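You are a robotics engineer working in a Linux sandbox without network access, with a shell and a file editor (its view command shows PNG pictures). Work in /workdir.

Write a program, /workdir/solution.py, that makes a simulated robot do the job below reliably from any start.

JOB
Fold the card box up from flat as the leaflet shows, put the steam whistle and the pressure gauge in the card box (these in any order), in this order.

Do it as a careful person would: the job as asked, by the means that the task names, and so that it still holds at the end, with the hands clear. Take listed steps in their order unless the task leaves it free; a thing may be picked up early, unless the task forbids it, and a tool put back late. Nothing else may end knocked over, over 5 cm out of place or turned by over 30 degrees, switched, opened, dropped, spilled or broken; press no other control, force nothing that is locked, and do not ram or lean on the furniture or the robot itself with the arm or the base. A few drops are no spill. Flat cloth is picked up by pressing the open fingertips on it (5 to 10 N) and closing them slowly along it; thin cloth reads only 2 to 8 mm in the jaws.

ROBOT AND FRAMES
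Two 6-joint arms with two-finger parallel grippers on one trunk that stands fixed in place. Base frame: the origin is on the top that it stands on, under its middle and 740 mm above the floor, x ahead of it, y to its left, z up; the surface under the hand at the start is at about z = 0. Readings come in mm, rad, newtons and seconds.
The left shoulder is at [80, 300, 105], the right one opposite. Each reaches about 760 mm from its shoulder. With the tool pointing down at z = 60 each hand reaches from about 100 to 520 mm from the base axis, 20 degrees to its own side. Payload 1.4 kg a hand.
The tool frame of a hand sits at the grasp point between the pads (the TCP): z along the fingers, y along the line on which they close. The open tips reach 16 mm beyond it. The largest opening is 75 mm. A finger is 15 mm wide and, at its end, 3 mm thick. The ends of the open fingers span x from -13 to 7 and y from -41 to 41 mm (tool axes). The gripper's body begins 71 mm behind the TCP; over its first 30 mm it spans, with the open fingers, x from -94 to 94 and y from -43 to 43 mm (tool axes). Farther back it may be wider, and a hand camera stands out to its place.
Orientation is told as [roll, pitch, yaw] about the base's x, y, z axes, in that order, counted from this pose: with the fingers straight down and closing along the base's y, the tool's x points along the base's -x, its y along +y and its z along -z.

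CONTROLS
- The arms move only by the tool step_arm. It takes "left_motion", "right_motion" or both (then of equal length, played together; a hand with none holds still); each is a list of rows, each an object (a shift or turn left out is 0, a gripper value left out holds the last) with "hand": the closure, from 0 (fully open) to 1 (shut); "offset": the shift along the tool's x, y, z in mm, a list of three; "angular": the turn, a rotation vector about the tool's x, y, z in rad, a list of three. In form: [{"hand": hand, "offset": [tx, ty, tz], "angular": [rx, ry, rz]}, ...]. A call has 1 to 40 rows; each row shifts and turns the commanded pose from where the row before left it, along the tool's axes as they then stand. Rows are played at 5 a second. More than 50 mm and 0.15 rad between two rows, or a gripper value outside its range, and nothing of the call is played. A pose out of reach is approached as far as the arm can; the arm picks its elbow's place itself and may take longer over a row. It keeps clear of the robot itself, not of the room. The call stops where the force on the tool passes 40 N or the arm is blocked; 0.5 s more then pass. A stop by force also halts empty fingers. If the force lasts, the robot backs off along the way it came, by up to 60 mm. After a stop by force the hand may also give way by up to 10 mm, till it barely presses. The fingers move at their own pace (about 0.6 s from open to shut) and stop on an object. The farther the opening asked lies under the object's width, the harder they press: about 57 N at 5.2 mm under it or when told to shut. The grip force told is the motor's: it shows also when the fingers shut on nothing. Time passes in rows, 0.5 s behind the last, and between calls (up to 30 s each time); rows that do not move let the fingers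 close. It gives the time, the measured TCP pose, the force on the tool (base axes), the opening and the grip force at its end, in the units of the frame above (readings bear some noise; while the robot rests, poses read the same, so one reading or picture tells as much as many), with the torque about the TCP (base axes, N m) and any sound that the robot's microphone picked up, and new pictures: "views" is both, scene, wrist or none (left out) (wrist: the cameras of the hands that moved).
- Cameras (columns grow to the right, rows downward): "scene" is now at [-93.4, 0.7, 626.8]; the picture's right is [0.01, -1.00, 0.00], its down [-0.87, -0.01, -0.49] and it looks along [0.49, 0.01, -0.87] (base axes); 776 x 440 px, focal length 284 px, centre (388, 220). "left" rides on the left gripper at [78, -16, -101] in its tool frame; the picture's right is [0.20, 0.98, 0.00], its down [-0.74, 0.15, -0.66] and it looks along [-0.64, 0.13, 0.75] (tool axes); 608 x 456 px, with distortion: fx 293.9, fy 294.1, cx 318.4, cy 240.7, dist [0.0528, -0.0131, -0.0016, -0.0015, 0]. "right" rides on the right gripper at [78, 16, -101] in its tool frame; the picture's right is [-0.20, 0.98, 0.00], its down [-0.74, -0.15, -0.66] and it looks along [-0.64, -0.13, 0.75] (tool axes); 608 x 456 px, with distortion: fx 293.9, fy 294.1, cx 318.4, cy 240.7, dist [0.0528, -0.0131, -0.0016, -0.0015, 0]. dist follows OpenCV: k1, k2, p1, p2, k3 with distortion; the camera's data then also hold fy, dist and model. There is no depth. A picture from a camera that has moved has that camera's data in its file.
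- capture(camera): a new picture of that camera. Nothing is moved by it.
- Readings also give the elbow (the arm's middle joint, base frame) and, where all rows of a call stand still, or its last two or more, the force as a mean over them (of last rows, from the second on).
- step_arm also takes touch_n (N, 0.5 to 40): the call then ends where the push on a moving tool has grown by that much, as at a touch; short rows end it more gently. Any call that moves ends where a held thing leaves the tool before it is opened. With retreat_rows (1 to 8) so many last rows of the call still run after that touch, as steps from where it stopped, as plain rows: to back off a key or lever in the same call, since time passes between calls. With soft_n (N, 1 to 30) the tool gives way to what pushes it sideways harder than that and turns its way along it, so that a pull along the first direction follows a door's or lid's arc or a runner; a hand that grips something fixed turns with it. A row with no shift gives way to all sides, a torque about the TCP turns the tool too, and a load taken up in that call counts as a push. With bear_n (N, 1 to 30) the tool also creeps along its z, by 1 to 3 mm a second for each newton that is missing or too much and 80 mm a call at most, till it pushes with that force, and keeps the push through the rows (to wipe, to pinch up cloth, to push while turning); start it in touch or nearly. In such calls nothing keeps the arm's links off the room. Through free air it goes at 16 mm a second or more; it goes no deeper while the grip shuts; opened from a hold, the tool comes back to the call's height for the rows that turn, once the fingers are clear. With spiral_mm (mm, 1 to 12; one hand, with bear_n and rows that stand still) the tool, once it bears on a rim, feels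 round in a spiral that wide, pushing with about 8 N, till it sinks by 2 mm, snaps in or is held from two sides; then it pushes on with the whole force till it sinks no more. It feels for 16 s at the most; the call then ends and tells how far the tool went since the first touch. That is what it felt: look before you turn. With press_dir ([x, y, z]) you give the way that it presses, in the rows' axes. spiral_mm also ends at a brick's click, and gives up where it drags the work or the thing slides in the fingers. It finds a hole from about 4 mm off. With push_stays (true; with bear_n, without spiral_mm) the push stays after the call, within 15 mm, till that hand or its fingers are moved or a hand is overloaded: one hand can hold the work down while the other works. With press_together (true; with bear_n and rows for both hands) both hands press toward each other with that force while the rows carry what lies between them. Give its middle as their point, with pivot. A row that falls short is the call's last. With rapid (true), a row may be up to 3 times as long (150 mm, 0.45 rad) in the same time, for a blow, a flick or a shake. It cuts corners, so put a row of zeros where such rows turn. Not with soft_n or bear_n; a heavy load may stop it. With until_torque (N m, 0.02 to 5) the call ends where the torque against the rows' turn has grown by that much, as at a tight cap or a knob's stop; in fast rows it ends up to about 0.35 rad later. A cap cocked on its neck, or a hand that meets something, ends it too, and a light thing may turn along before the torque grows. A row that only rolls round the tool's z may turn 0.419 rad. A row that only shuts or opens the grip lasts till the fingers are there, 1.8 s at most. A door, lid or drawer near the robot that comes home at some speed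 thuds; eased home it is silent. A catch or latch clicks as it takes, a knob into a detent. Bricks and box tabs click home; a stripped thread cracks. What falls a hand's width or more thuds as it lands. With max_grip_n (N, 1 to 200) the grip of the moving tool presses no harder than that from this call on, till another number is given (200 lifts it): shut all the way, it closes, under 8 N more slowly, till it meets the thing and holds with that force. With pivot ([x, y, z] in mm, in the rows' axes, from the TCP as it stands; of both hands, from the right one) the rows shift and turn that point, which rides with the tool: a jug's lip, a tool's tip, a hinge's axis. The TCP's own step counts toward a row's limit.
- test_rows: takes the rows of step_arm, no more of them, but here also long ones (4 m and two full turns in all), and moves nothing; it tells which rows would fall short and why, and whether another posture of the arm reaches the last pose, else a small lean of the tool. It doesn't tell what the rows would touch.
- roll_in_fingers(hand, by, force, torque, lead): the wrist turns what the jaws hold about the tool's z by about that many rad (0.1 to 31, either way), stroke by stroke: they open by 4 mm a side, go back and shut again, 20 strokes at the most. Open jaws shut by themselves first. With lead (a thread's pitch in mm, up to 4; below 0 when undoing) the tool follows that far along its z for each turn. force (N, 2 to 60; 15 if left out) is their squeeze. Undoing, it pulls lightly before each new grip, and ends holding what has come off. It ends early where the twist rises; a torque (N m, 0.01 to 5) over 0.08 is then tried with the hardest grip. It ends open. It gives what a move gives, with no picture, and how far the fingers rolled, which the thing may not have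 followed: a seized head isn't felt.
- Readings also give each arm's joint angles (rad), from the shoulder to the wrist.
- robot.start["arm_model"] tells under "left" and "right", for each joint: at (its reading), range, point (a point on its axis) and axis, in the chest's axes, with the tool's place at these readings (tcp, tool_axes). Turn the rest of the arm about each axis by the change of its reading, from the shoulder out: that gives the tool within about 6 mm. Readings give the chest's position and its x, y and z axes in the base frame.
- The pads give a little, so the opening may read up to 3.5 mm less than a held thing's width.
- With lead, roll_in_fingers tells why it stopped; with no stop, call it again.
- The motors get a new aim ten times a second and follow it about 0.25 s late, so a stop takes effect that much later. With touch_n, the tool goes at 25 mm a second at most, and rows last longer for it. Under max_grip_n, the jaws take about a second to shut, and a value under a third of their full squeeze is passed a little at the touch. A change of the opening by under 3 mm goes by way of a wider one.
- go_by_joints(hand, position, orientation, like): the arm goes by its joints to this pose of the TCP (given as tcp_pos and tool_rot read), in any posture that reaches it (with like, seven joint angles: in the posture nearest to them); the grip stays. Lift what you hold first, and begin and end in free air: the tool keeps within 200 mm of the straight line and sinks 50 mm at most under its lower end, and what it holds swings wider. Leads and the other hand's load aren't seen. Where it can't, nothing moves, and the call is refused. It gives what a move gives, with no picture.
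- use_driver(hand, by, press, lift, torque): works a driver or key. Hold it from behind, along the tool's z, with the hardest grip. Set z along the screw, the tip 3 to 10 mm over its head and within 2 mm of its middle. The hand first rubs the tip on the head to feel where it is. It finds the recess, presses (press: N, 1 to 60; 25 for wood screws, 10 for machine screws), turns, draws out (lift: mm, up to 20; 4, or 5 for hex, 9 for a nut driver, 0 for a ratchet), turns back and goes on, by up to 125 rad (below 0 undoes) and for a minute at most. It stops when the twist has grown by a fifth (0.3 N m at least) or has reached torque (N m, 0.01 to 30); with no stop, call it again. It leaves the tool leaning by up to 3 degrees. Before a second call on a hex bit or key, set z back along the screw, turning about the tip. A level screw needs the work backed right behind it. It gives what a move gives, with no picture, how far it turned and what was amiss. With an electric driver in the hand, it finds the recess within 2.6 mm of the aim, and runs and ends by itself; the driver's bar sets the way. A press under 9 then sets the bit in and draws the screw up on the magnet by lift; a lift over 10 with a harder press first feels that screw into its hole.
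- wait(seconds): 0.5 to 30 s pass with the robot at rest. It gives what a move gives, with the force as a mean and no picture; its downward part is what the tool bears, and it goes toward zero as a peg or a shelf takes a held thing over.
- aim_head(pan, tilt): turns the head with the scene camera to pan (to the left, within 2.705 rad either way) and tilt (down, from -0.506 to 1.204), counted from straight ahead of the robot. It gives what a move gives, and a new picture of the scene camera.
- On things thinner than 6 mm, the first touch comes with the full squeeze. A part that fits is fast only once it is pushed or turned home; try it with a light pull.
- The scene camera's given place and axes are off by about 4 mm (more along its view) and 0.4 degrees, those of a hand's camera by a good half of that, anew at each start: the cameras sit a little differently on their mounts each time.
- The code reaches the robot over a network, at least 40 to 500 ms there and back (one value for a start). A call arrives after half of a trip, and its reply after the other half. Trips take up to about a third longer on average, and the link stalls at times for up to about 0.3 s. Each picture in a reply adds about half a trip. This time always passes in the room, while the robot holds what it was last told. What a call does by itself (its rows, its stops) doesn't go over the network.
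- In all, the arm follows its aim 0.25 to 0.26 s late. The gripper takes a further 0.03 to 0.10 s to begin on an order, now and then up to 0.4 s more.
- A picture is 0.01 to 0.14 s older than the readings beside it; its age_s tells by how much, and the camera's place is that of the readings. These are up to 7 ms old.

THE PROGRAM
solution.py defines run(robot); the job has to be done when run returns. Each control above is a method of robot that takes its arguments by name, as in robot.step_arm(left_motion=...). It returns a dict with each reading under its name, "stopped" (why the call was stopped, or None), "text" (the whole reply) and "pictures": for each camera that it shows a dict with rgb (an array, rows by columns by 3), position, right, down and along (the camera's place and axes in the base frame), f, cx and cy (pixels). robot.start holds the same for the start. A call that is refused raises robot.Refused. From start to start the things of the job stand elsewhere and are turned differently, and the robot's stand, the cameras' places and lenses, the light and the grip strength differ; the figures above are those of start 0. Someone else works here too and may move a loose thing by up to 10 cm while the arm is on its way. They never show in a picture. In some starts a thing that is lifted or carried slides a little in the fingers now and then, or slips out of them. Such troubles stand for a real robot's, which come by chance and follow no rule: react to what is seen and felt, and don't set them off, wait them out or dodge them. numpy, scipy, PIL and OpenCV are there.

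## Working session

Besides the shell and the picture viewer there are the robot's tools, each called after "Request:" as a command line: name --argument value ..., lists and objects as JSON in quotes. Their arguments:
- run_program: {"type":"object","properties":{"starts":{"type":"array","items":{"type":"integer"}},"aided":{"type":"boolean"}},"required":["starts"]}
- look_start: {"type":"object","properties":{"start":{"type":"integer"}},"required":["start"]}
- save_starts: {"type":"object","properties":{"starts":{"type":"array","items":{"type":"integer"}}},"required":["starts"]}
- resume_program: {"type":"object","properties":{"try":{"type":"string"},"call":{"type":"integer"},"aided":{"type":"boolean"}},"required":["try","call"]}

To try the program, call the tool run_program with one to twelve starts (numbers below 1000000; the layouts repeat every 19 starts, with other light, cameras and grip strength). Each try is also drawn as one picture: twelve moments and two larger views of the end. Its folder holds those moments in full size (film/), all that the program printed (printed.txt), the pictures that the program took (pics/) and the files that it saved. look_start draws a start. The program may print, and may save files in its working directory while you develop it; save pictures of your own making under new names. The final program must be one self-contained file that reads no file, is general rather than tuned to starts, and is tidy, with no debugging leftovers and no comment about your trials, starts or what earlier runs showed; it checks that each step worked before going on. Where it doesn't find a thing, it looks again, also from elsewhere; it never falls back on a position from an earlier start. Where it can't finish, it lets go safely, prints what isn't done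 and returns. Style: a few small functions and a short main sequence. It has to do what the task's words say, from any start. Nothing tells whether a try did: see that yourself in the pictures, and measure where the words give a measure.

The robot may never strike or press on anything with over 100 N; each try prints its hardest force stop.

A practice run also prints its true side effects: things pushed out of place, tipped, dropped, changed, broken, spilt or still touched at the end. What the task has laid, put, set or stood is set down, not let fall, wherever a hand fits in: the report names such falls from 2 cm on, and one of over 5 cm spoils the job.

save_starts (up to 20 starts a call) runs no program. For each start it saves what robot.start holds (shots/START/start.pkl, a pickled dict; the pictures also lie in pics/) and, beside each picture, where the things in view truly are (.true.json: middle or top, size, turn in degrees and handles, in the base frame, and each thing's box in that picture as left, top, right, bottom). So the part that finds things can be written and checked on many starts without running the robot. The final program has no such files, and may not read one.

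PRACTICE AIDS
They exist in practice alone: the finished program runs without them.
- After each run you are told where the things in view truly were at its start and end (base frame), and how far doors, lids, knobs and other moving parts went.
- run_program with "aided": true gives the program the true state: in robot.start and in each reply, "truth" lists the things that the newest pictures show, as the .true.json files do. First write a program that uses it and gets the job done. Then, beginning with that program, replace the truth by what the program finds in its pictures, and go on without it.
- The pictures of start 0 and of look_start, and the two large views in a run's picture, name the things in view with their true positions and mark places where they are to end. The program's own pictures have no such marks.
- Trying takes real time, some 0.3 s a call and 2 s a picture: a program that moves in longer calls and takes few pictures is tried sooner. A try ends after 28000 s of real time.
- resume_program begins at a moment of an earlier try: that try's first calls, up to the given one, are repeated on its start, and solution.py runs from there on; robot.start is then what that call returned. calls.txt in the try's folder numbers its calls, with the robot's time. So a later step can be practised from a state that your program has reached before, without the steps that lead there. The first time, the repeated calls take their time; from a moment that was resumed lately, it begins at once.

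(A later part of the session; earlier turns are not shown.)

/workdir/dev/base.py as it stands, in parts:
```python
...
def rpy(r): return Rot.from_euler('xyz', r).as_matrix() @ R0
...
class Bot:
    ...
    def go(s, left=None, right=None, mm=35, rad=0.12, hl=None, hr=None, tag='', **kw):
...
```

```bash
cd /workdir && cat > dev/e2.py <<'EOF'
def run(robot):
    b = Bot(robot)
    D = np.radians
    r = b.go(left=([330, 250, 130], rpy(D([0, 0, -30]))), right=([290, -90, 130], rpy(D([0,0,45]))), views='both', tag='a')
    r = b.go(right=([340, -60, 100], rpy(D([0,0,17]))), views='both', tag='b')
    r = b.go(right=([320, -170, 40], rpy(D([0,0,17]))), views='both', tag='c')
    r = b.go(right=([320, -170, 100], rpy(D([0,0,17]))), tag='c')
    r = b.go(right=([400, 0, 100], rpy(D([0,-30,10]))), views='both', tag='leaflet')
    r = b.go(right=([300, -60, 100], rpy(D([0,0,0]))), left=([300, 90, 110], rpy(D([0,-10,-90]))), views='both', tag='look at the hand')
    r = b.go(right=([300, -60, 100], rpy(D([0,0,90]))), views='both', tag='look at the hand')
    robot.capture(camera='left')
    r = b.go(right=[([300, -60, 100], rpy(D([0,0,90])))]*5, hr=1, views='none', tag='shut')
    robot.capture(camera='left'); robot.capture(camera='right')
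    r = b.go(right=([300, -60, 100], rpy(D([0,0,0]))), views='both', tag='look at the hand')
    r=robot.capture(camera='left')
    r = b.go(right=([300, -60, 100], rpy(D([0,0,45]))), views='both', tag='look at the hand')
    r=robot.capture(camera='left')
    print('.'*10)
EOF
cat dev/base.py dev/kin.py dev/e2.py > solution.py
cat > dev/mont.py <<'EOF'
import sys
from PIL import Image, ImageDraw
out=sys.argv[1]; cols=int(sys.argv[2]); sc=float(sys.argv[3]); fs=sys.argv[4:]
ims=[Image.open(f).convert('RGB') for f in fs]
ims=[im.resize((int(im.width*sc),int(im.height*sc)),Image.LANCZOS) for im in ims]
w=max(i.width for i in ims);h=max(i.height for i in ims)
M=Image.new('RGB',(w*cols,h*((len(ims)+cols-1)//cols)))
for i,(im,f) in enumerate(zip(ims,fs)):
    ImageDraw.Draw(im).text((3,3),'/'.join(f.split('/')[-3:]).replace('pics/',''),fill=(255,255,0)); M.paste(im,((i%cols)*w,(i//cols)*h))
M.save(out)
EOF
```

```text
(no output)
```

Request:
run_program --starts '[0]' --aided true

```text
start 0: the program ran to its end; ended at 20 s after 15 calls; force stops 0; side effects: none; picture: runs/003_start0/film.png
truly, at the start (base frame, mm): card box middle [286.0, -50.0, 2.0], turned -73.0 degrees; steam whistle middle [429.0, 269.0, 14.0], turned 179.0 degrees; card box inside top [290.0, -49.0, 3.0], turned -73.0 degrees; pressure gauge middle [302.0, -314.0, 12.0], turned -52.0 degrees; card box right inner wall middle [335.0, -214.0, 2.0], turned to 0.0 degrees (shut 90.0, open 0.0); card box right wall top middle [327.0, -189.0, 2.0], turned to 0.0 degrees (shut 90.0, open 0.0); card box right outer wall middle [319.0, -162.0, 2.0], turned to 0.0 degrees (shut 90.0, open 0.0); card box right back ear middle [400.0, -138.0, 2.0], turned to 0.0 degrees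 (shut 90.0, open 0.0); card box right front ear middle [238.0, -186.0, 2.0], turned to 0.0 degrees (shut 90.0, open 0.0); card box left back ear middle [333.0, 86.0, 2.0], turned to 0.0 degrees (shut 90.0, open 0.0); card box left inner wall middle [237.0, 115.0, 2.0], turned to 0.0 degrees (shut 90.0, open 0.0); card box left wall top middle [244.0, 89.0, 2.0], turned to 0.0 degrees (shut 90.0, open 0.0); card box back wall middle [368.0, -25.0, 2.0], turned to 0.0 degrees (shut 90.0, open 0.0); card box left outer wall middle [252.0, 63.0, 2.0], turned to 0.0 degrees (shut 90.0, open 0.0); card box front wall middle [204.0, -74.0, 2.0], turned to 0.0 degrees (shut 90.0, open 0.0); box leaflet middle [605.0, 37.0, 133.0], turned -88.0 degrees
truly, at the end (base frame, mm): card box middle [286.0, -50.0, 2.0], turned -73.0 degrees; steam whistle middle [429.0, 269.0, 14.0], turned 179.0 degrees; card box inside top [290.0, -49.0, 3.0], turned -73.0 degrees; pressure gauge middle [302.0, -314.0, 12.0], turned -52.0 degrees; card box left back ear middle [333.0, 86.0, 2.0], turned to 0.0 degrees (shut 90.0, open 0.0); card box left wall top middle [244.0, 89.0, 2.0], turned to 0.0 degrees (shut 90.0, open 0.0); card box left outer wall middle [252.0, 63.0, 2.0], turned to 0.0 degrees (shut 90.0, open 0.0); card box back wall middle [368.0, -25.0, 2.0], turned to 0.0 degrees (shut 90.0, open 0.0); card box left inner wall middle [237.0, 115.0, 2.0], turned to 0.0 degrees (shut 90.0, open 0.0); card box front wall middle [204.0, -74.0, 2.0], turned to 0.0 degrees (shut 90.0, open 0.0); card box right outer wall middle [319.0, -162.0, 2.0], turned to 0.0 degrees (shut 90.0, open 0.0); card box right back ear middle [400.0, -138.0, 2.0], turned to 0.0 degrees (shut 90.0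, open 0.0); card box right wall top middle [327.0, -189.0, 2.0], turned to 0.0 degrees (shut 90.0, open 0.0); card box right front ear middle [238.0, -186.0, 2.0], turned to 0.0 degrees (shut 90.0, open 0.0); card box left front ear middle [172.0, 38.0, 2.0], turned to 0.0 degrees (shut 90.0, open 0.0); card box right inner wall middle [335.0, -214.0, 2.0], turned to 0.0 degrees (shut 90.0, open 0.0)
truly, parts that move: card box right inner wall turns from 90 (shut) to 0 (open) degrees: 0 at the start, 0 to 0 on the way, 0 at the end; card box right wall top turns from 90 (shut) to 0 (open) degrees: 0 at the start, 0 to 0 on the way, 0 at the end; card box right outer wall turns from 90 (shut) to 0 (open) degrees: 0 at the start, 0 to 0 on the way, 0 at the end; card box right back ear turns from 90 (shut) to 0 (open) degrees: 0 at the start, 0 to 0 on the way, 0 at the end; card box right front ear turns from 90 (shut) to 0 (open) degrees: 0 at the start, 0 to 0 on the way, 0 at the end; card box left back ear turns from 90 (shut) to 0 (open) degrees: 0 at the start, 0 to 0 on the way, 0 at the end; card box left inner wall turns from 90 (shut) to 0 (open) degrees: 0 at the start, 0 to 0 on the way, 0 at the end; card box left wall top turns from 90 (shut) to 0 (open) degrees: 0 at the start, 0 to 0 on the way, 0 at the end
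[a] t=2.0 stop=None
    l p=[330.4, 249.9, 129.2] r=[-0.4, 0.6, -29.3] F=[1.5, 0.1, 0.5] w=74.9
    r p=[289.7, -92.2, 131.7] r=[0.7, -0.3, 44.8] F=[-1.3, -0.7, 0.3] w=74.9
      cmd l [330. 250. 130.] [  0.   0. -30.]
      cmd r [290. -90. 130.] [ 0.  0. 45.]
[b] t=3.7 stop=None
    l p=[330.2, 249.7, 129.2] r=[-0.4, 0.7, -29.4] F=[1.7, 0.3, 0.5] w=74.9
    r p=[335.4, -62.0, 102.7] r=[0.3, 0.5, 17.5] F=[-0.8, -1.2, -1.2] w=74.9
      cmd r [340. -60. 100.] [ 0.  0. 17.]
[c] t=5.2 stop=None
    l p=[330.2, 249.6, 129.1] r=[-0.4, 0.7, -29.4] F=[1.7, 0.4, 1.3] w=74.9
    r p=[320.8, -168.0, 37.8] r=[0.2, 0.4, 16.9] F=[1.7, 0.1, 0.6] w=74.9
      cmd r [ 320. -170.   40.] [ 0.  0. 17.]
[c] t=6.2 stop=None
    l p=[330.1, 249.6, 129.1] r=[-0.4, 0.7, -29.4] F=[2.0, -0.3, 0.6] w=74.9
    r p=[318.1, -169.4, 93.7] r=[0.1, 0.9, 16.9] F=[-0.2, -0.6, -0.3] w=74.9
      cmd r [ 320. -170.  100.] [ 0.  0. 17.]
[leaflet] t=8.0 stop=None
    l p=[330.1, 249.6, 129.1] r=[-0.4, 0.7, -29.4] F=[1.2, 0.3, 0.5] w=74.9
    r p=[396.3, -3.3, 100.9] r=[0.0, -29.3, 10.2] F=[-0.2, -1.2, 0.4] w=74.9
      cmd r [400.  -0. 100.] [  0. -30.  10.]
[look at the hand] t=10.7 stop=None
    l p=[313.2, 114.7, 107.5] r=[-0.3, -8.8, -84.6] F=[0.6, 4.6, -1.0] w=74.9
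    r p=[286.3, -71.9, 111.2] r=[-2.0, 1.9, 0.3] F=[-1.3, -1.5, -0.4] w=74.9
      cmd l [300.  90. 110.] [  0. -10. -90.]
      cmd r [300. -60. 100.] [-0.  0.  0.]
[look at the hand] t=11.8 stop=None
    l p=[313.3, 114.6, 107.5] r=[-0.3, -8.8, -84.7] F=[1.8, 3.9, -0.6] w=74.9
    r p=[284.3, -75.9, 112.2] r=[-2.0, 2.3, 6.2] F=[-1.9, -2.6, -0.9] w=74.9
      cmd r [300. -60. 100.] [ 0.  0. 90.]
[shut] t=14.0 stop=None
    l p=[313.3, 114.5, 107.6] r=[-0.3, -8.8, -84.7] F=[1.1, 3.5, -0.4] w=74.9
    r p=[283.8, -75.9, 112.7] r=[-1.8, 2.6, 6.3] F=[-3.4, -1.7, 0.2] w=0.2
      cmd r [300. -60. 100.] [ 0.  0. 90.]
[look at the hand] t=17.6 stop=None
    l p=[319.2, 92.8, 108.7] r=[4.0, -10.2, -88.3] F=[5.7, 2.4, -1.4] w=74.9
    r p=[272.6, -68.9, 97.8] r=[-5.3, -1.1, -72.2] F=[-6.3, -1.5, 0.6] w=0.2
      cmd r [300. -60. 100.] [ 0.  0. -0.]
[look at the hand] t=19.8 stop=None
    l p=[303.3, 92.6, 107.9] r=[0.6, -9.6, -89.0] F=[-0.7, 0.8, 0.1] w=74.9
    r p=[297.6, -62.8, 100.5] r=[-0.2, 0.5, -34.9] F=[-1.2, -0.7, -0.9] w=0.2
      cmd r [300. -60. 100.] [ 0.  0. 45.]
..........
```

```bash
cd /workdir; P=runs/003_start0/pics; ls $P | grep png | tr '\n' ' '; python3 dev/mont.py /tmp/a.png 3 1 $P/001_right.png $P/002_right.png $P/003_right.png $P/005_right.png $P/006_left.png $P/006_right.png $P/010_left.png $P/013_left.png $P/015_left.png
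```

```text
000_left.png 000_right.png 000_scene.png 001_left.png 001_right.png 001_scene.png 002_right.png 002_scene.png 003_right.png 003_scene.png 005_right.png 005_scene.png 006_left.png 006_right.png 006_scene.png 007_right.png 007_scene.png 008_left.png 010_left.png 011_right.png 012_right.png 012_scene.png 013_left.png 014_right.png 014_scene.png 015_left.png 
```

View /tmp/a.png

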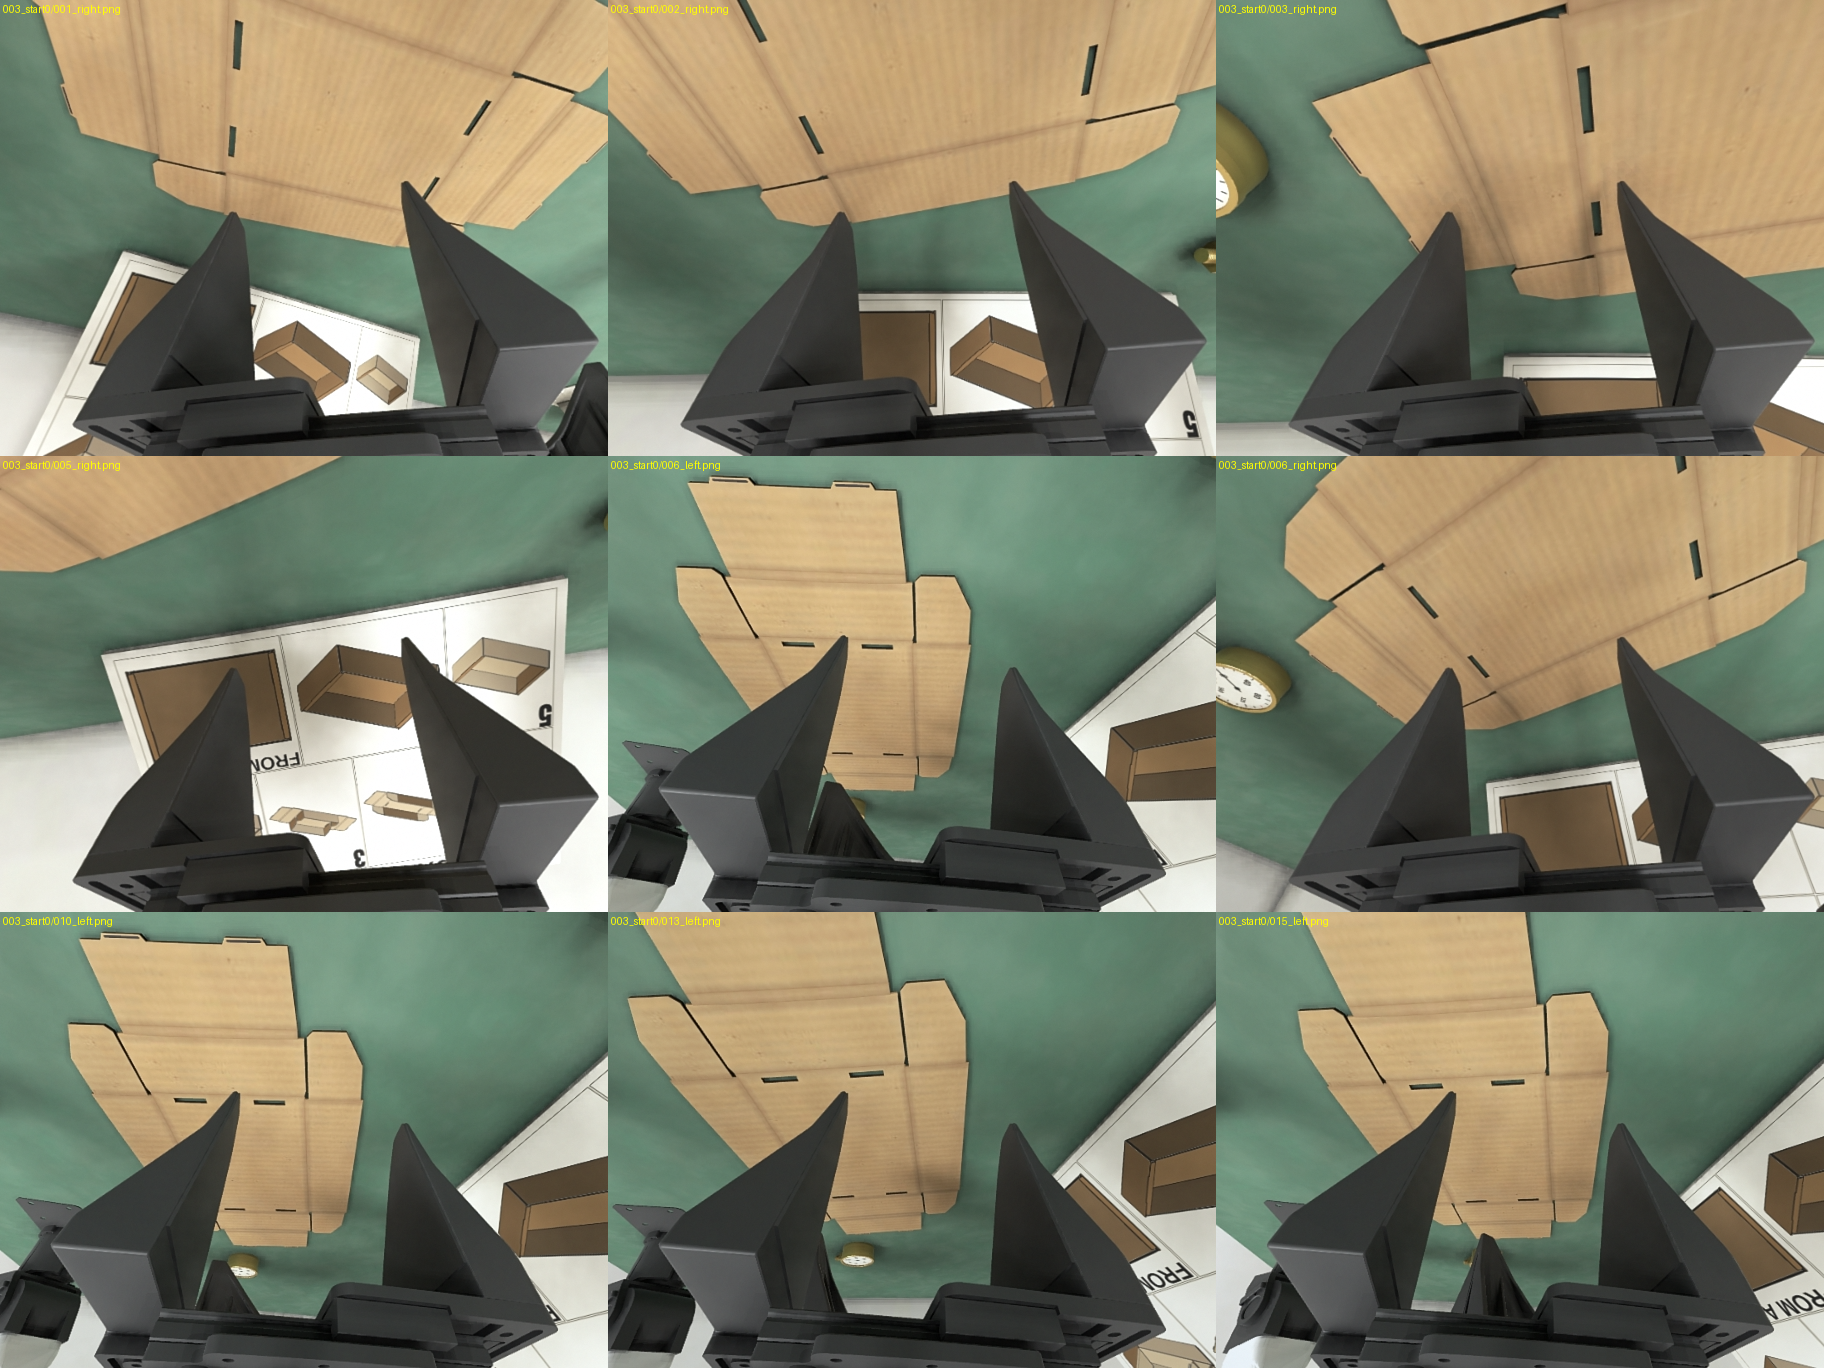

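```bash
cd /workdir && cat > dev/e3.py <<'EOF'
def run(robot):
    b = Bot(robot)
    D = np.radians
    r = b.go(left=([300, 250, 130], rpy(D([0, -30, -60]))), right=([300, -150, 100], rpy(D([0,0,0]))), tag='a')
    r = b.go(left=([300, 60, 130], rpy(D([0, -80, -80]))),  tag='a')
    print(r['text'])
    for hr in (0,1):
      for yaw in (-45,0,45,90,135):
        r = b.go(right=[([300, -150, 100], rpy(D([0,0,yaw])))]*3, hr=hr, tag='y')
        robot.capture(camera='left')
    print('.'*10)
EOF
cat dev/base.py dev/kin.py dev/e3.py > solution.py
```

```text
(no output)
```

Request:
run_program --starts '[0]'

```text
start 0: the program ran to its end; ended at 34 s after 22 calls; force stops 0; side effects: none; picture: runs/004_start0/film.png
truly, at the start (base frame, mm): card box middle [286.0, -50.0, 2.0], turned -73.0 degrees; steam whistle middle [429.0, 269.0, 14.0], turned 179.0 degrees; card box inside top [290.0, -49.0, 3.0], turned -73.0 degrees; pressure gauge middle [302.0, -314.0, 12.0], turned -52.0 degrees; card box right inner wall middle [335.0, -214.0, 2.0], turned to 0.0 degrees (shut 90.0, open 0.0); card box right wall top middle [327.0, -189.0, 2.0], turned to 0.0 degrees (shut 90.0, open 0.0); card box right outer wall middle [319.0, -162.0, 2.0], turned to 0.0 degrees (shut 90.0, open 0.0); card box right back ear middle [400.0, -138.0, 2.0], turned to 0.0 degrees (shut 90.0, open 0.0); card box right front ear middle [238.0, -186.0, 2.0], turned to 0.0 degrees (shut 90.0, open 0.0); card box left back ear middle [333.0, 86.0, 2.0], turned to 0.0 degrees (shut 90.0, open 0.0); card box left inner wall middle [237.0, 115.0, 2.0], turned to 0.0 degrees (shut 90.0, open 0.0); card box left wall top middle [244.0, 89.0, 2.0], turned to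 0.0 degrees (shut 90.0, open 0.0); card box back wall middle [368.0, -25.0, 2.0], turned to 0.0 degrees (shut 90.0, open 0.0); card box left outer wall middle [252.0, 63.0, 2.0], turned to 0.0 degrees (shut 90.0, open 0.0); card box front wall middle [204.0, -74.0, 2.0], turned to 0.0 degrees (shut 90.0, open 0.0); box leaflet middle [605.0, 37.0, 133.0], turned -88.0 degrees
truly, at the end (base frame, mm): card box middle [286.0, -50.0, 2.0], turned -73.0 degrees; steam whistle middle [429.0, 269.0, 14.0], turned 179.0 degrees; card box inside top [290.0, -49.0, 3.0], turned -73.0 degrees; pressure gauge middle [302.0, -314.0, 12.0], turned -52.0 degrees; card box right outer wall middle [319.0, -162.0, 2.0], turned to 0.0 degrees (shut 90.0, open 0.0); card box right wall top middle [327.0, -189.0, 2.0], turned to 0.0 degrees (shut 90.0, open 0.0); card box right front ear middle [238.0, -186.0, 2.0], turned to 0.0 degrees (shut 90.0, open 0.0); card box right inner wall middle [335.0, -214.0, 2.0], turned to 0.0 degrees (shut 90.0, open 0.0); card box left back ear middle [333.0, 86.0, 2.0], turned to 0.0 degrees (shut 90.0, open 0.0); card box left outer wall middle [252.0, 63.0, 2.0], turned to 0.0 degrees (shut 90.0, open 0.0); card box right back ear middle [400.0, -138.0, 2.0], turned to 0.0 degrees (shut 90.0, open 0.0); card box left wall top middle [244.0, 89.0, 2.0], turned to 0.0 degrees (shut 90.0, open 0.0); card box front wall middle [204.0, -74.0, 2.0], turned to 0.0 degrees (shut 90.0, open 0.0); card box left inner wall middle [237.0, 115.0, 2.0], turned to 0.0 degrees (shut 90.0, open 0.0); card box back wall middle [368.0, -25.0, 2.0], turned to 0.0 degrees (shut 90.0, open 0.0); card box left front ear middle [172.0, 38.0, 2.0], turned to 0.0 degrees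 (shut 90.0, open 0.0)
truly, parts that move: card box right inner wall turns from 90 (shut) to 0 (open) degrees: 0 at the start, 0 to 0 on the way, 0 at the end; card box right wall top turns from 90 (shut) to 0 (open) degrees: 0 at the start, 0 to 0 on the way, 0 at the end; card box right outer wall turns from 90 (shut) to 0 (open) degrees: 0 at the start, 0 to 0 on the way, 0 at the end; card box right back ear turns from 90 (shut) to 0 (open) degrees: 0 at the start, 0 to 0 on the way, 0 at the end; card box right front ear turns from 90 (shut) to 0 (open) degrees: 0 at the start, 0 to 0 on the way, 0 at the end; card box left back ear turns from 90 (shut) to 0 (open) degrees: 0 at the start, 0 to 0 on the way, 0 at the end; card box left inner wall turns from 90 (shut) to 0 (open) degrees: 0 at the start, 0 to 0 on the way, 0 at the end; card box left wall top turns from 90 (shut) to 0 (open) degrees: 0 at the start, 0 to 0 on the way, 0 at the end
gles: [0.478, 0.204, 0.0, 1.705, 1.244, 1.559, 0.475]
right_elbow: [125.5, -269.1, 363.0]
left joints allow a turn about the tool's z of: [1.745, -2.269]
chest position: [-0.0, -0.0, 104.9]
chest axes: [[1.0, 0.0, 0.0], [0.0, 1.0, 0.0], [0.0, 0.0, 1.0]]
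head pan, tilt: [0.01, 1.058]
[y] t=7.2 stop=None
    l p=[303.1, 60.4, 133.7] r=[4.3, -80.0, -83.6] F=[-0.2, -1.0, 1.1] w=74.9
    r p=[300.2, -147.9, 100.0] r=[-0.2, 0.3, -44.4] F=[0.4, -0.7, 0.0] w=74.9
      cmd r [ 300. -150.  100.] [  0.   0. -45.]
[y] t=9.7 stop=None
    l p=[303.0, 60.4, 133.5] r=[4.2, -80.0, -83.5] F=[0.2, 0.6, 0.5] w=74.9
    r p=[299.8, -150.2, 99.8] r=[0.1, 0.1, -0.5] F=[-0.7, -1.2, 0.0] w=74.9
      cmd r [ 300. -150.  100.] [0. 0. 0.]
[y] t=12.2 stop=None
    l p=[302.8, 60.4, 133.3] r=[4.0, -80.0, -83.3] F=[0.8, 0.1, 1.0] w=74.9
    r p=[300.1, -151.0, 100.2] r=[0.2, -0.1, 44.5] F=[-0.7, 0.1, 0.1] w=74.9
      cmd r [ 300. -150.  100.] [ 0.  0. 45.]
[y] t=14.7 stop=None
    l p=[302.7, 60.5, 132.9] r=[3.8, -80.0, -83.2] F=[-0.2, 0.3, 1.2] w=74.9
    r p=[301.2, -148.9, 98.8] r=[0.4, 0.1, 89.5] F=[0.0, 0.4, 1.3] w=74.9
      cmd r [ 300. -150.  100.] [ 0.  0. 90.]
[y] t=17.2 stop=None
    l p=[302.6, 60.5, 132.7] r=[3.7, -80.0, -83.0] F=[-0.5, 0.9, 0.8] w=74.9
    r p=[300.9, -149.6, 99.9] r=[0.2, -0.1, 134.4] F=[0.7, -1.0, -0.1] w=74.9
      cmd r [ 300. -150.  100.] [  0.   0. 135.]
[y] t=23.7 stop=None
    l p=[302.3, 60.3, 132.3] r=[3.3, -80.0, -82.7] F=[-0.1, 1.4, 0.5] w=74.9
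    r p=[301.7, -148.0, 99.0] r=[-0.4, 0.2, -44.4] F=[1.4, -0.7, 0.4] w=0.1
      cmd r [ 300. -150.  100.] [  0.   0. -45.]
[y] t=26.2 stop=None
    l p=[302.2, 60.3, 132.2] r=[3.2, -80.0, -82.6] F=[0.0, 0.6, 0.3] w=74.9
    r p=[299.3, -151.4, 100.1] r=[0.1, -0.2, -0.5] F=[-0.4, -1.3, 0.0] w=0.1
      cmd r [ 300. -150.  100.] [0. 0. 0.]
[y] t=28.7 stop=None
    l p=[302.1, 60.3, 132.0] r=[3.1, -80.0, -82.5] F=[-0.5, 0.0, 0.4] w=74.9
    r p=[301.0, -151.3, 100.8] r=[0.1, -0.1, 44.1] F=[-0.6, -0.6, -0.9] w=0.1
      cmd r [ 300. -150.  100.] [ 0.  0. 45.]
[y] t=31.1 stop=None
    l p=[302.1, 60.3, 131.9] r=[3.0, -80.0, -82.4] F=[0.0, -0.1, 1.2] w=74.9
    r p=[302.6, -149.8, 99.2] r=[0.3, 0.2, 89.3] F=[0.3, -0.1, 0.9] w=0.1
      cmd r [ 300. -150.  100.] [ 0.  0. 90.]
[y] t=33.6 stop=None
    l p=[302.0, 60.3, 131.8] r=[2.8, -79.9, -82.3] F=[0.9, 0.4, -0.3] w=74.9
    r p=[302.1, -149.0, 98.9] r=[0.4, -0.1, 134.7] F=[0.9, 0.5, 0.9] w=0.1
      cmd r [ 300. -150.  100.] [  0.   0. 135.]
..........
```

```bash
cd /workdir; P=runs/004_start0/pics; python3 dev/mont.py /tmp/a.png 3 1 $P/{004,006,008,010,012,016,018,020,022}_left.png
```

```text
Traceback (most recent call last):
  File "/workdir/dev/mont.py", line 4, in <module>
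    ims=[Image.open(f).convert('RGB') for f in fs]
         ~~~~~~~~~~^^^
    fp = builtins.open(filename, "rb")
FileNotFoundError: [Errno 2] No such file or directory: 'runs/004_start0/pics/004_left.png'
```

View /tmp/a.png

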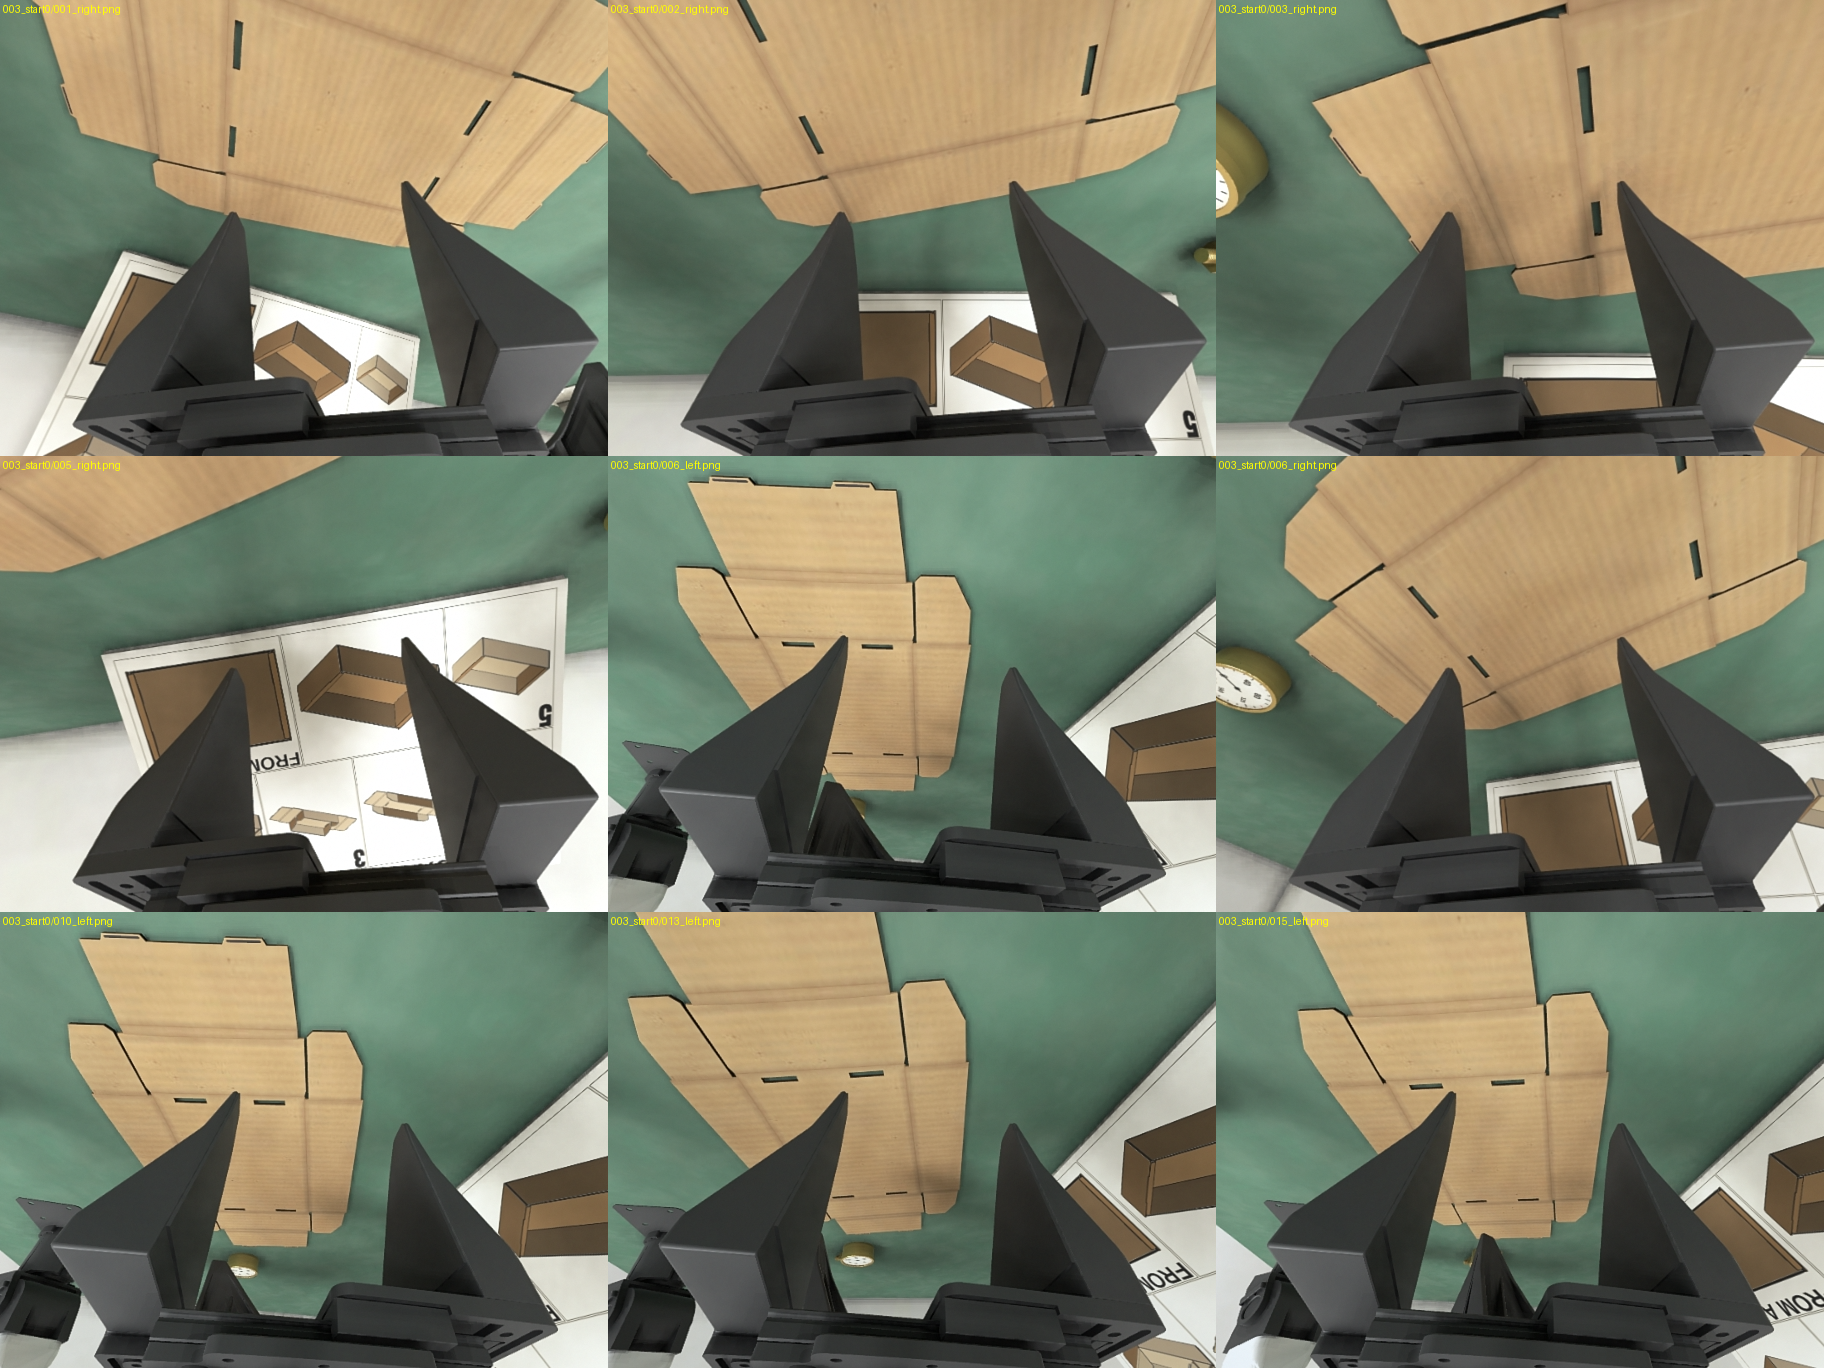

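```bash
cd /workdir; P=runs/004_start0/pics; ls $P | grep png | tr '\n' ' '; python3 dev/mont.py /tmp/b.png 3 0.9 $(ls $P/*_left.png | sed -n '2,6p;8,11p')
```

```text
000_left.png 000_right.png 000_scene.png 005_left.png 007_left.png 009_left.png 012_left.png 014_left.png 017_left.png 019_left.png 021_left.png 024_left.png 026_left.png 
```

View /tmp/b.png

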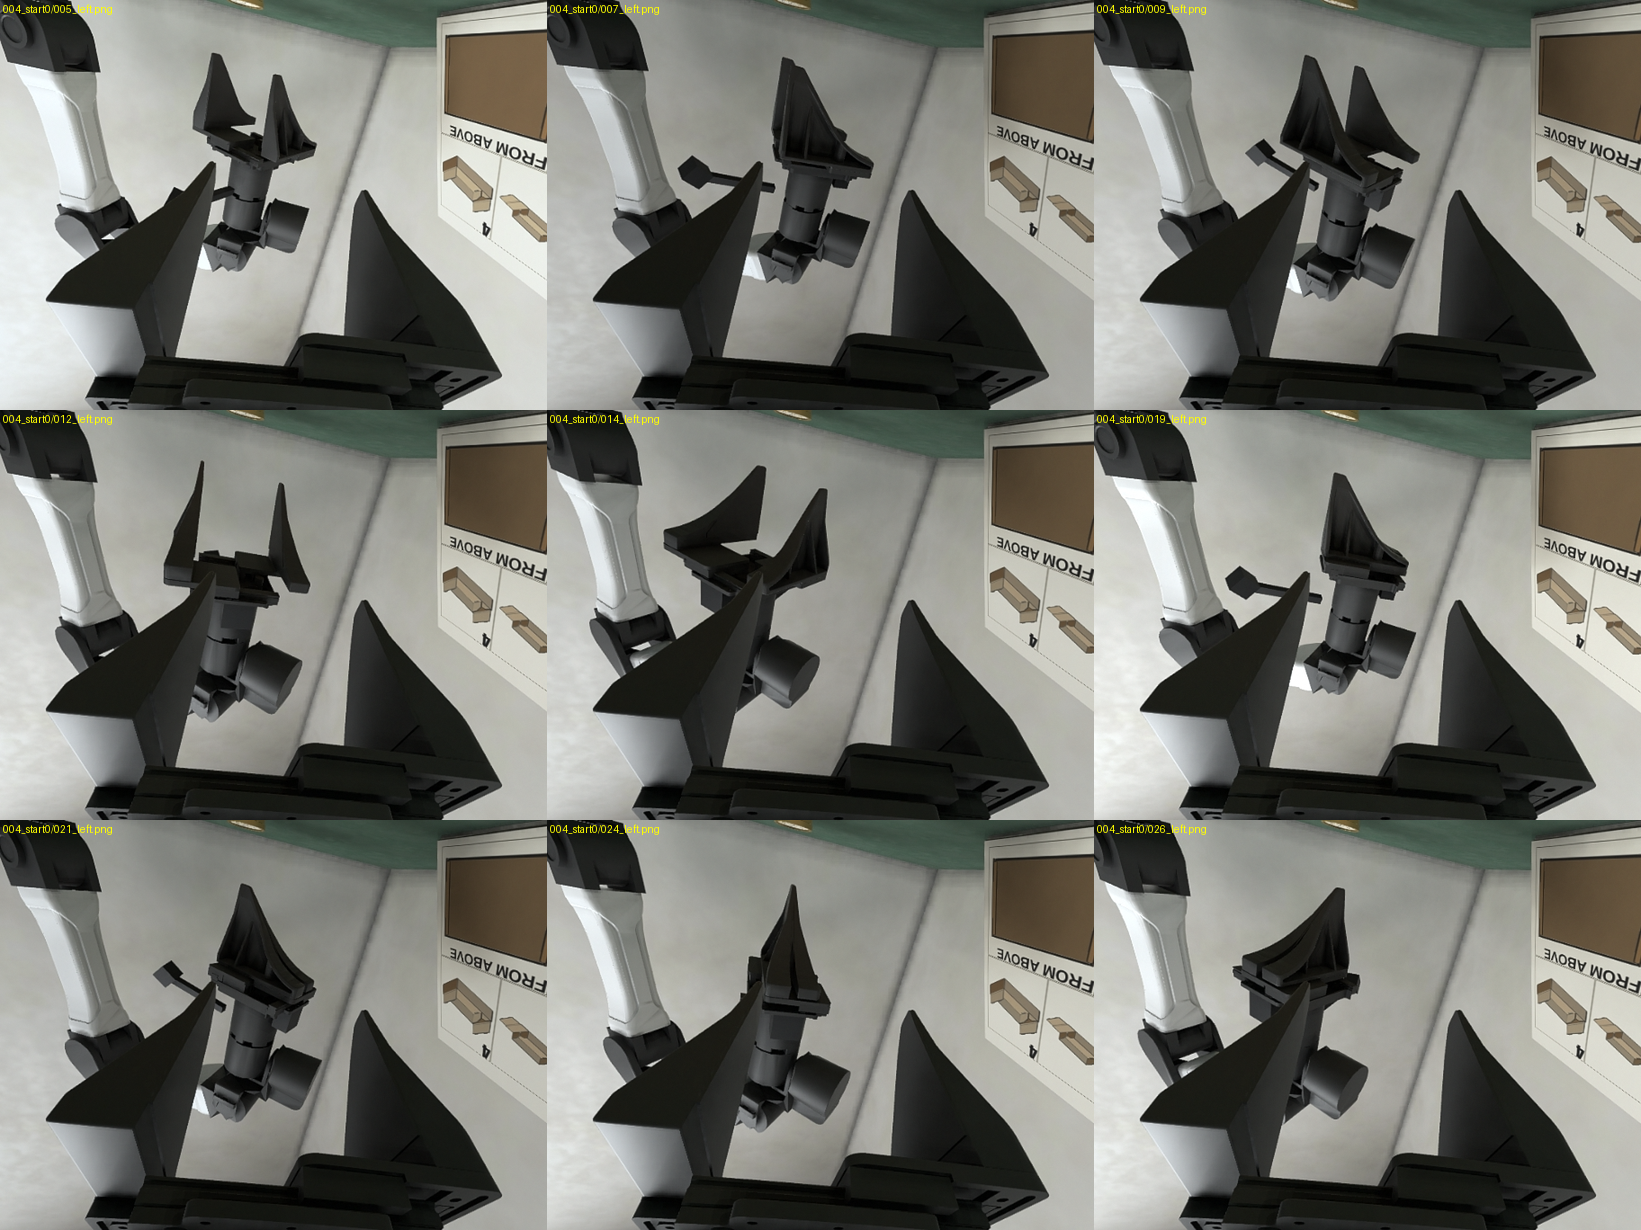

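```bash
cd /workdir; cat > dev/viz.py <<'EOF'
exec(open('/workdir/dev/base.py').read()); exec(open('/workdir/dev/kin.py').read())
import json, pickle, glob
D=np.radians
def load(f):
    f=f.replace('.png','')
    c=json.load(open(f+'.json')); c['rgb']=cv2.imread(f+'.png')[:,:,::-1].copy(); return c
def proj(c,P):
    P=np.asarray(P,float); M=np.array([c['right'],c['down'],c['along']])
    X=(P-np.array(c['position']))@M.T
    x=X[...,0]/X[...,2]; y=X[...,1]/X[...,2]
    if 'dist' in c:
        k1,k2,p1,p2,k3=c['dist']; r2=np.minimum(x*x+y*y,3); g=1+k1*r2+k2*r2*r2
        x,y=x*g+2*p1*x*y+p2*(r2+2*x*x), y*g+p1*(r2+2*y*y)+2*p2*x*y
    return np.stack([c['f']*x+c['cx'],c.get('fy',c['f'])*y+c['cy']],-1)
def ortho(c,o,a,b,ra,rb,s,grid=10,gamma=1):
    A,B=np.meshgrid(np.arange(ra[0],ra[1],1/s),np.arange(rb[0],rb[1],1/s))
    uv=proj(c,np.array(o)+A[...,None]*np.array(a)+B[...,None]*np.array(b)).astype(np.float32)
    im=cv2.remap(c['rgb'],uv[...,0],uv[...,1],cv2.INTER_CUBIC)
    im=(255*(im/255.)**gamma).astype(np.uint8)
    if grid:
        o2=im.copy()
        for x in range(int(np.ceil(ra[0]/grid))*grid,ra[1],grid):
            cv2.line(o2,(int((x-ra[0])*s),0),(int((x-ra[0])*s),im.shape[0]),(255,0,0) if x==0 else (0,80,255),1)
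        for y in range(int(np.ceil(rb[0]/grid))*grid,rb[1],grid):
            cv2.line(o2,(0,int((y-rb[0])*s)),(im.shape[1],int((y-rb[0])*s)),(255,0,0) if y==0 else (0,80,255),1)
        im=cv2.addWeighted(im,.65,o2,.35,0)
        for x in range(int(np.ceil(ra[0]/grid/2))*grid*2,ra[1],2*grid): cv2.putText(im,str(x),(int((x-ra[0])*s),10),0,.35,(255,255,0))
        for y in range(int(np.ceil(rb[0]/grid/2))*grid*2,rb[1],2*grid): cv2.putText(im,str(y),(0,int((y-rb[0])*s)),0,.35,(255,255,0))
    return im
def save(f,im): cv2.imwrite(f,im[:,:,::-1])
EOF
cat > /tmp/t2.py <<'EOF'
exec(open('/workdir/dev/viz.py').read())
P='/workdir/runs/004_start0/pics/'
out=[]
for f,p,r,ax in (('019_left',[299.3,-151.4,100.1],[0.1,-0.2,-0.5],0),('024_left',[302.6,-149.8,99.2],[0.3,0.2,89.3],1),('012_left',[301.2,-148.9,98.8],[0.4,0.1,89.5],1)):
    R=rpy(D(r)); c=load(P+f)
    out.append(ortho(c,p,R[:,ax],R[:,2],(-130,110) if ax==0 else (-70,70),(-220,40),3,gamma=.5))
save('/tmp/a.png',np.hstack(out))
EOF
python3 /tmp/t2.py
```

```text
(no output)
```

View /tmp/a.png

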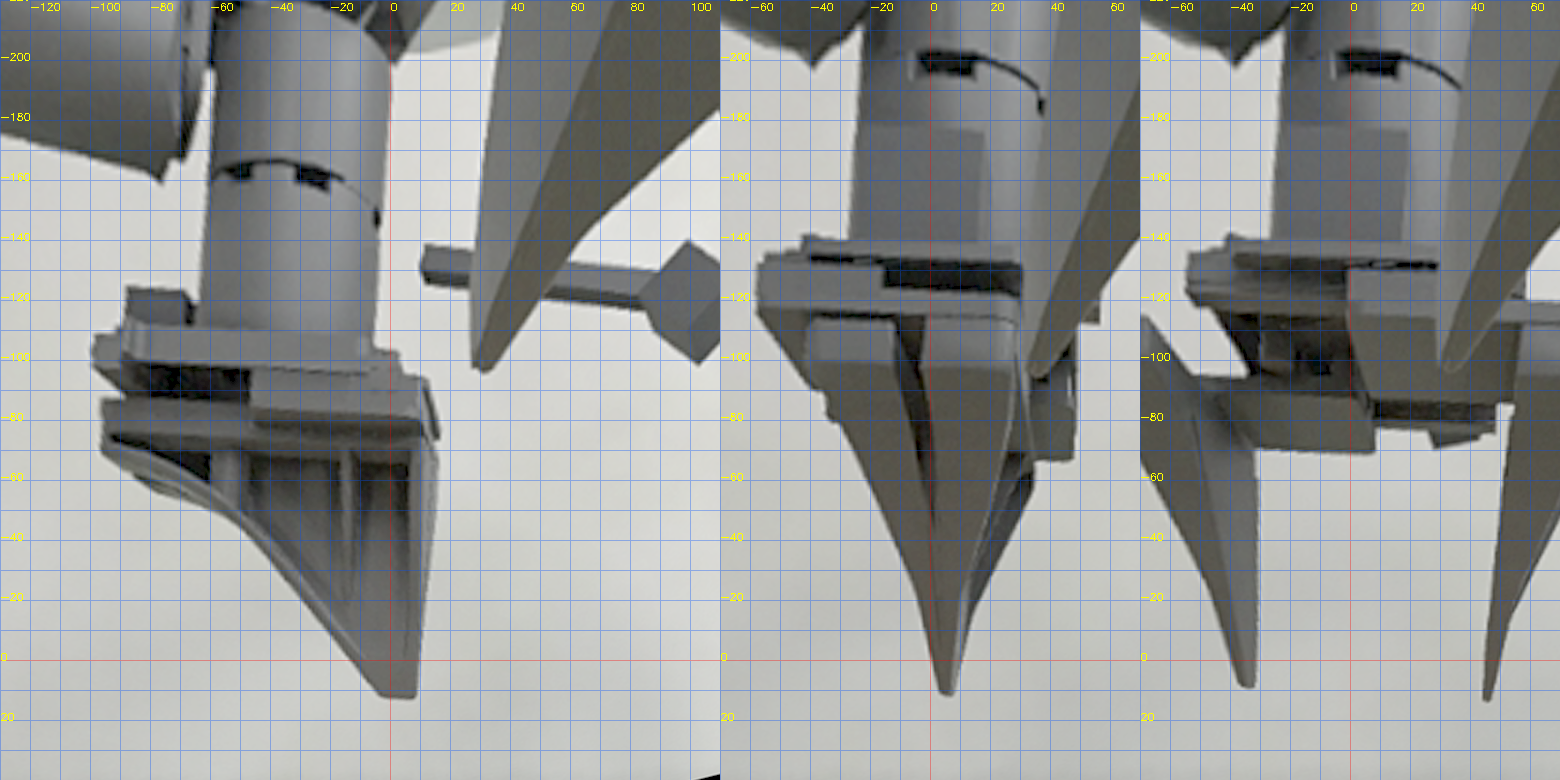

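```bash
cd /workdir; cat > /tmp/t3.py <<'EOF'
exec(open('/workdir/dev/viz.py').read())
P='/workdir/runs/003_start0/pics/'
a=D(-73.1); u=np.array([np.cos(a),np.sin(a),0]); v=np.array([-u[1],u[0],0])
out=[]
for f in ('006_left','003_right'):
    c=load(P+f+'.png')
    out.append(ortho(c,[286,-50,3],u*(-1 if 'left' in f else 1),v,(40,220),(-125,125),4.5))
save('/tmp/a.png',np.hstack(out))
EOF
python3 /tmp/t3.py
```

```text
(no output)
```

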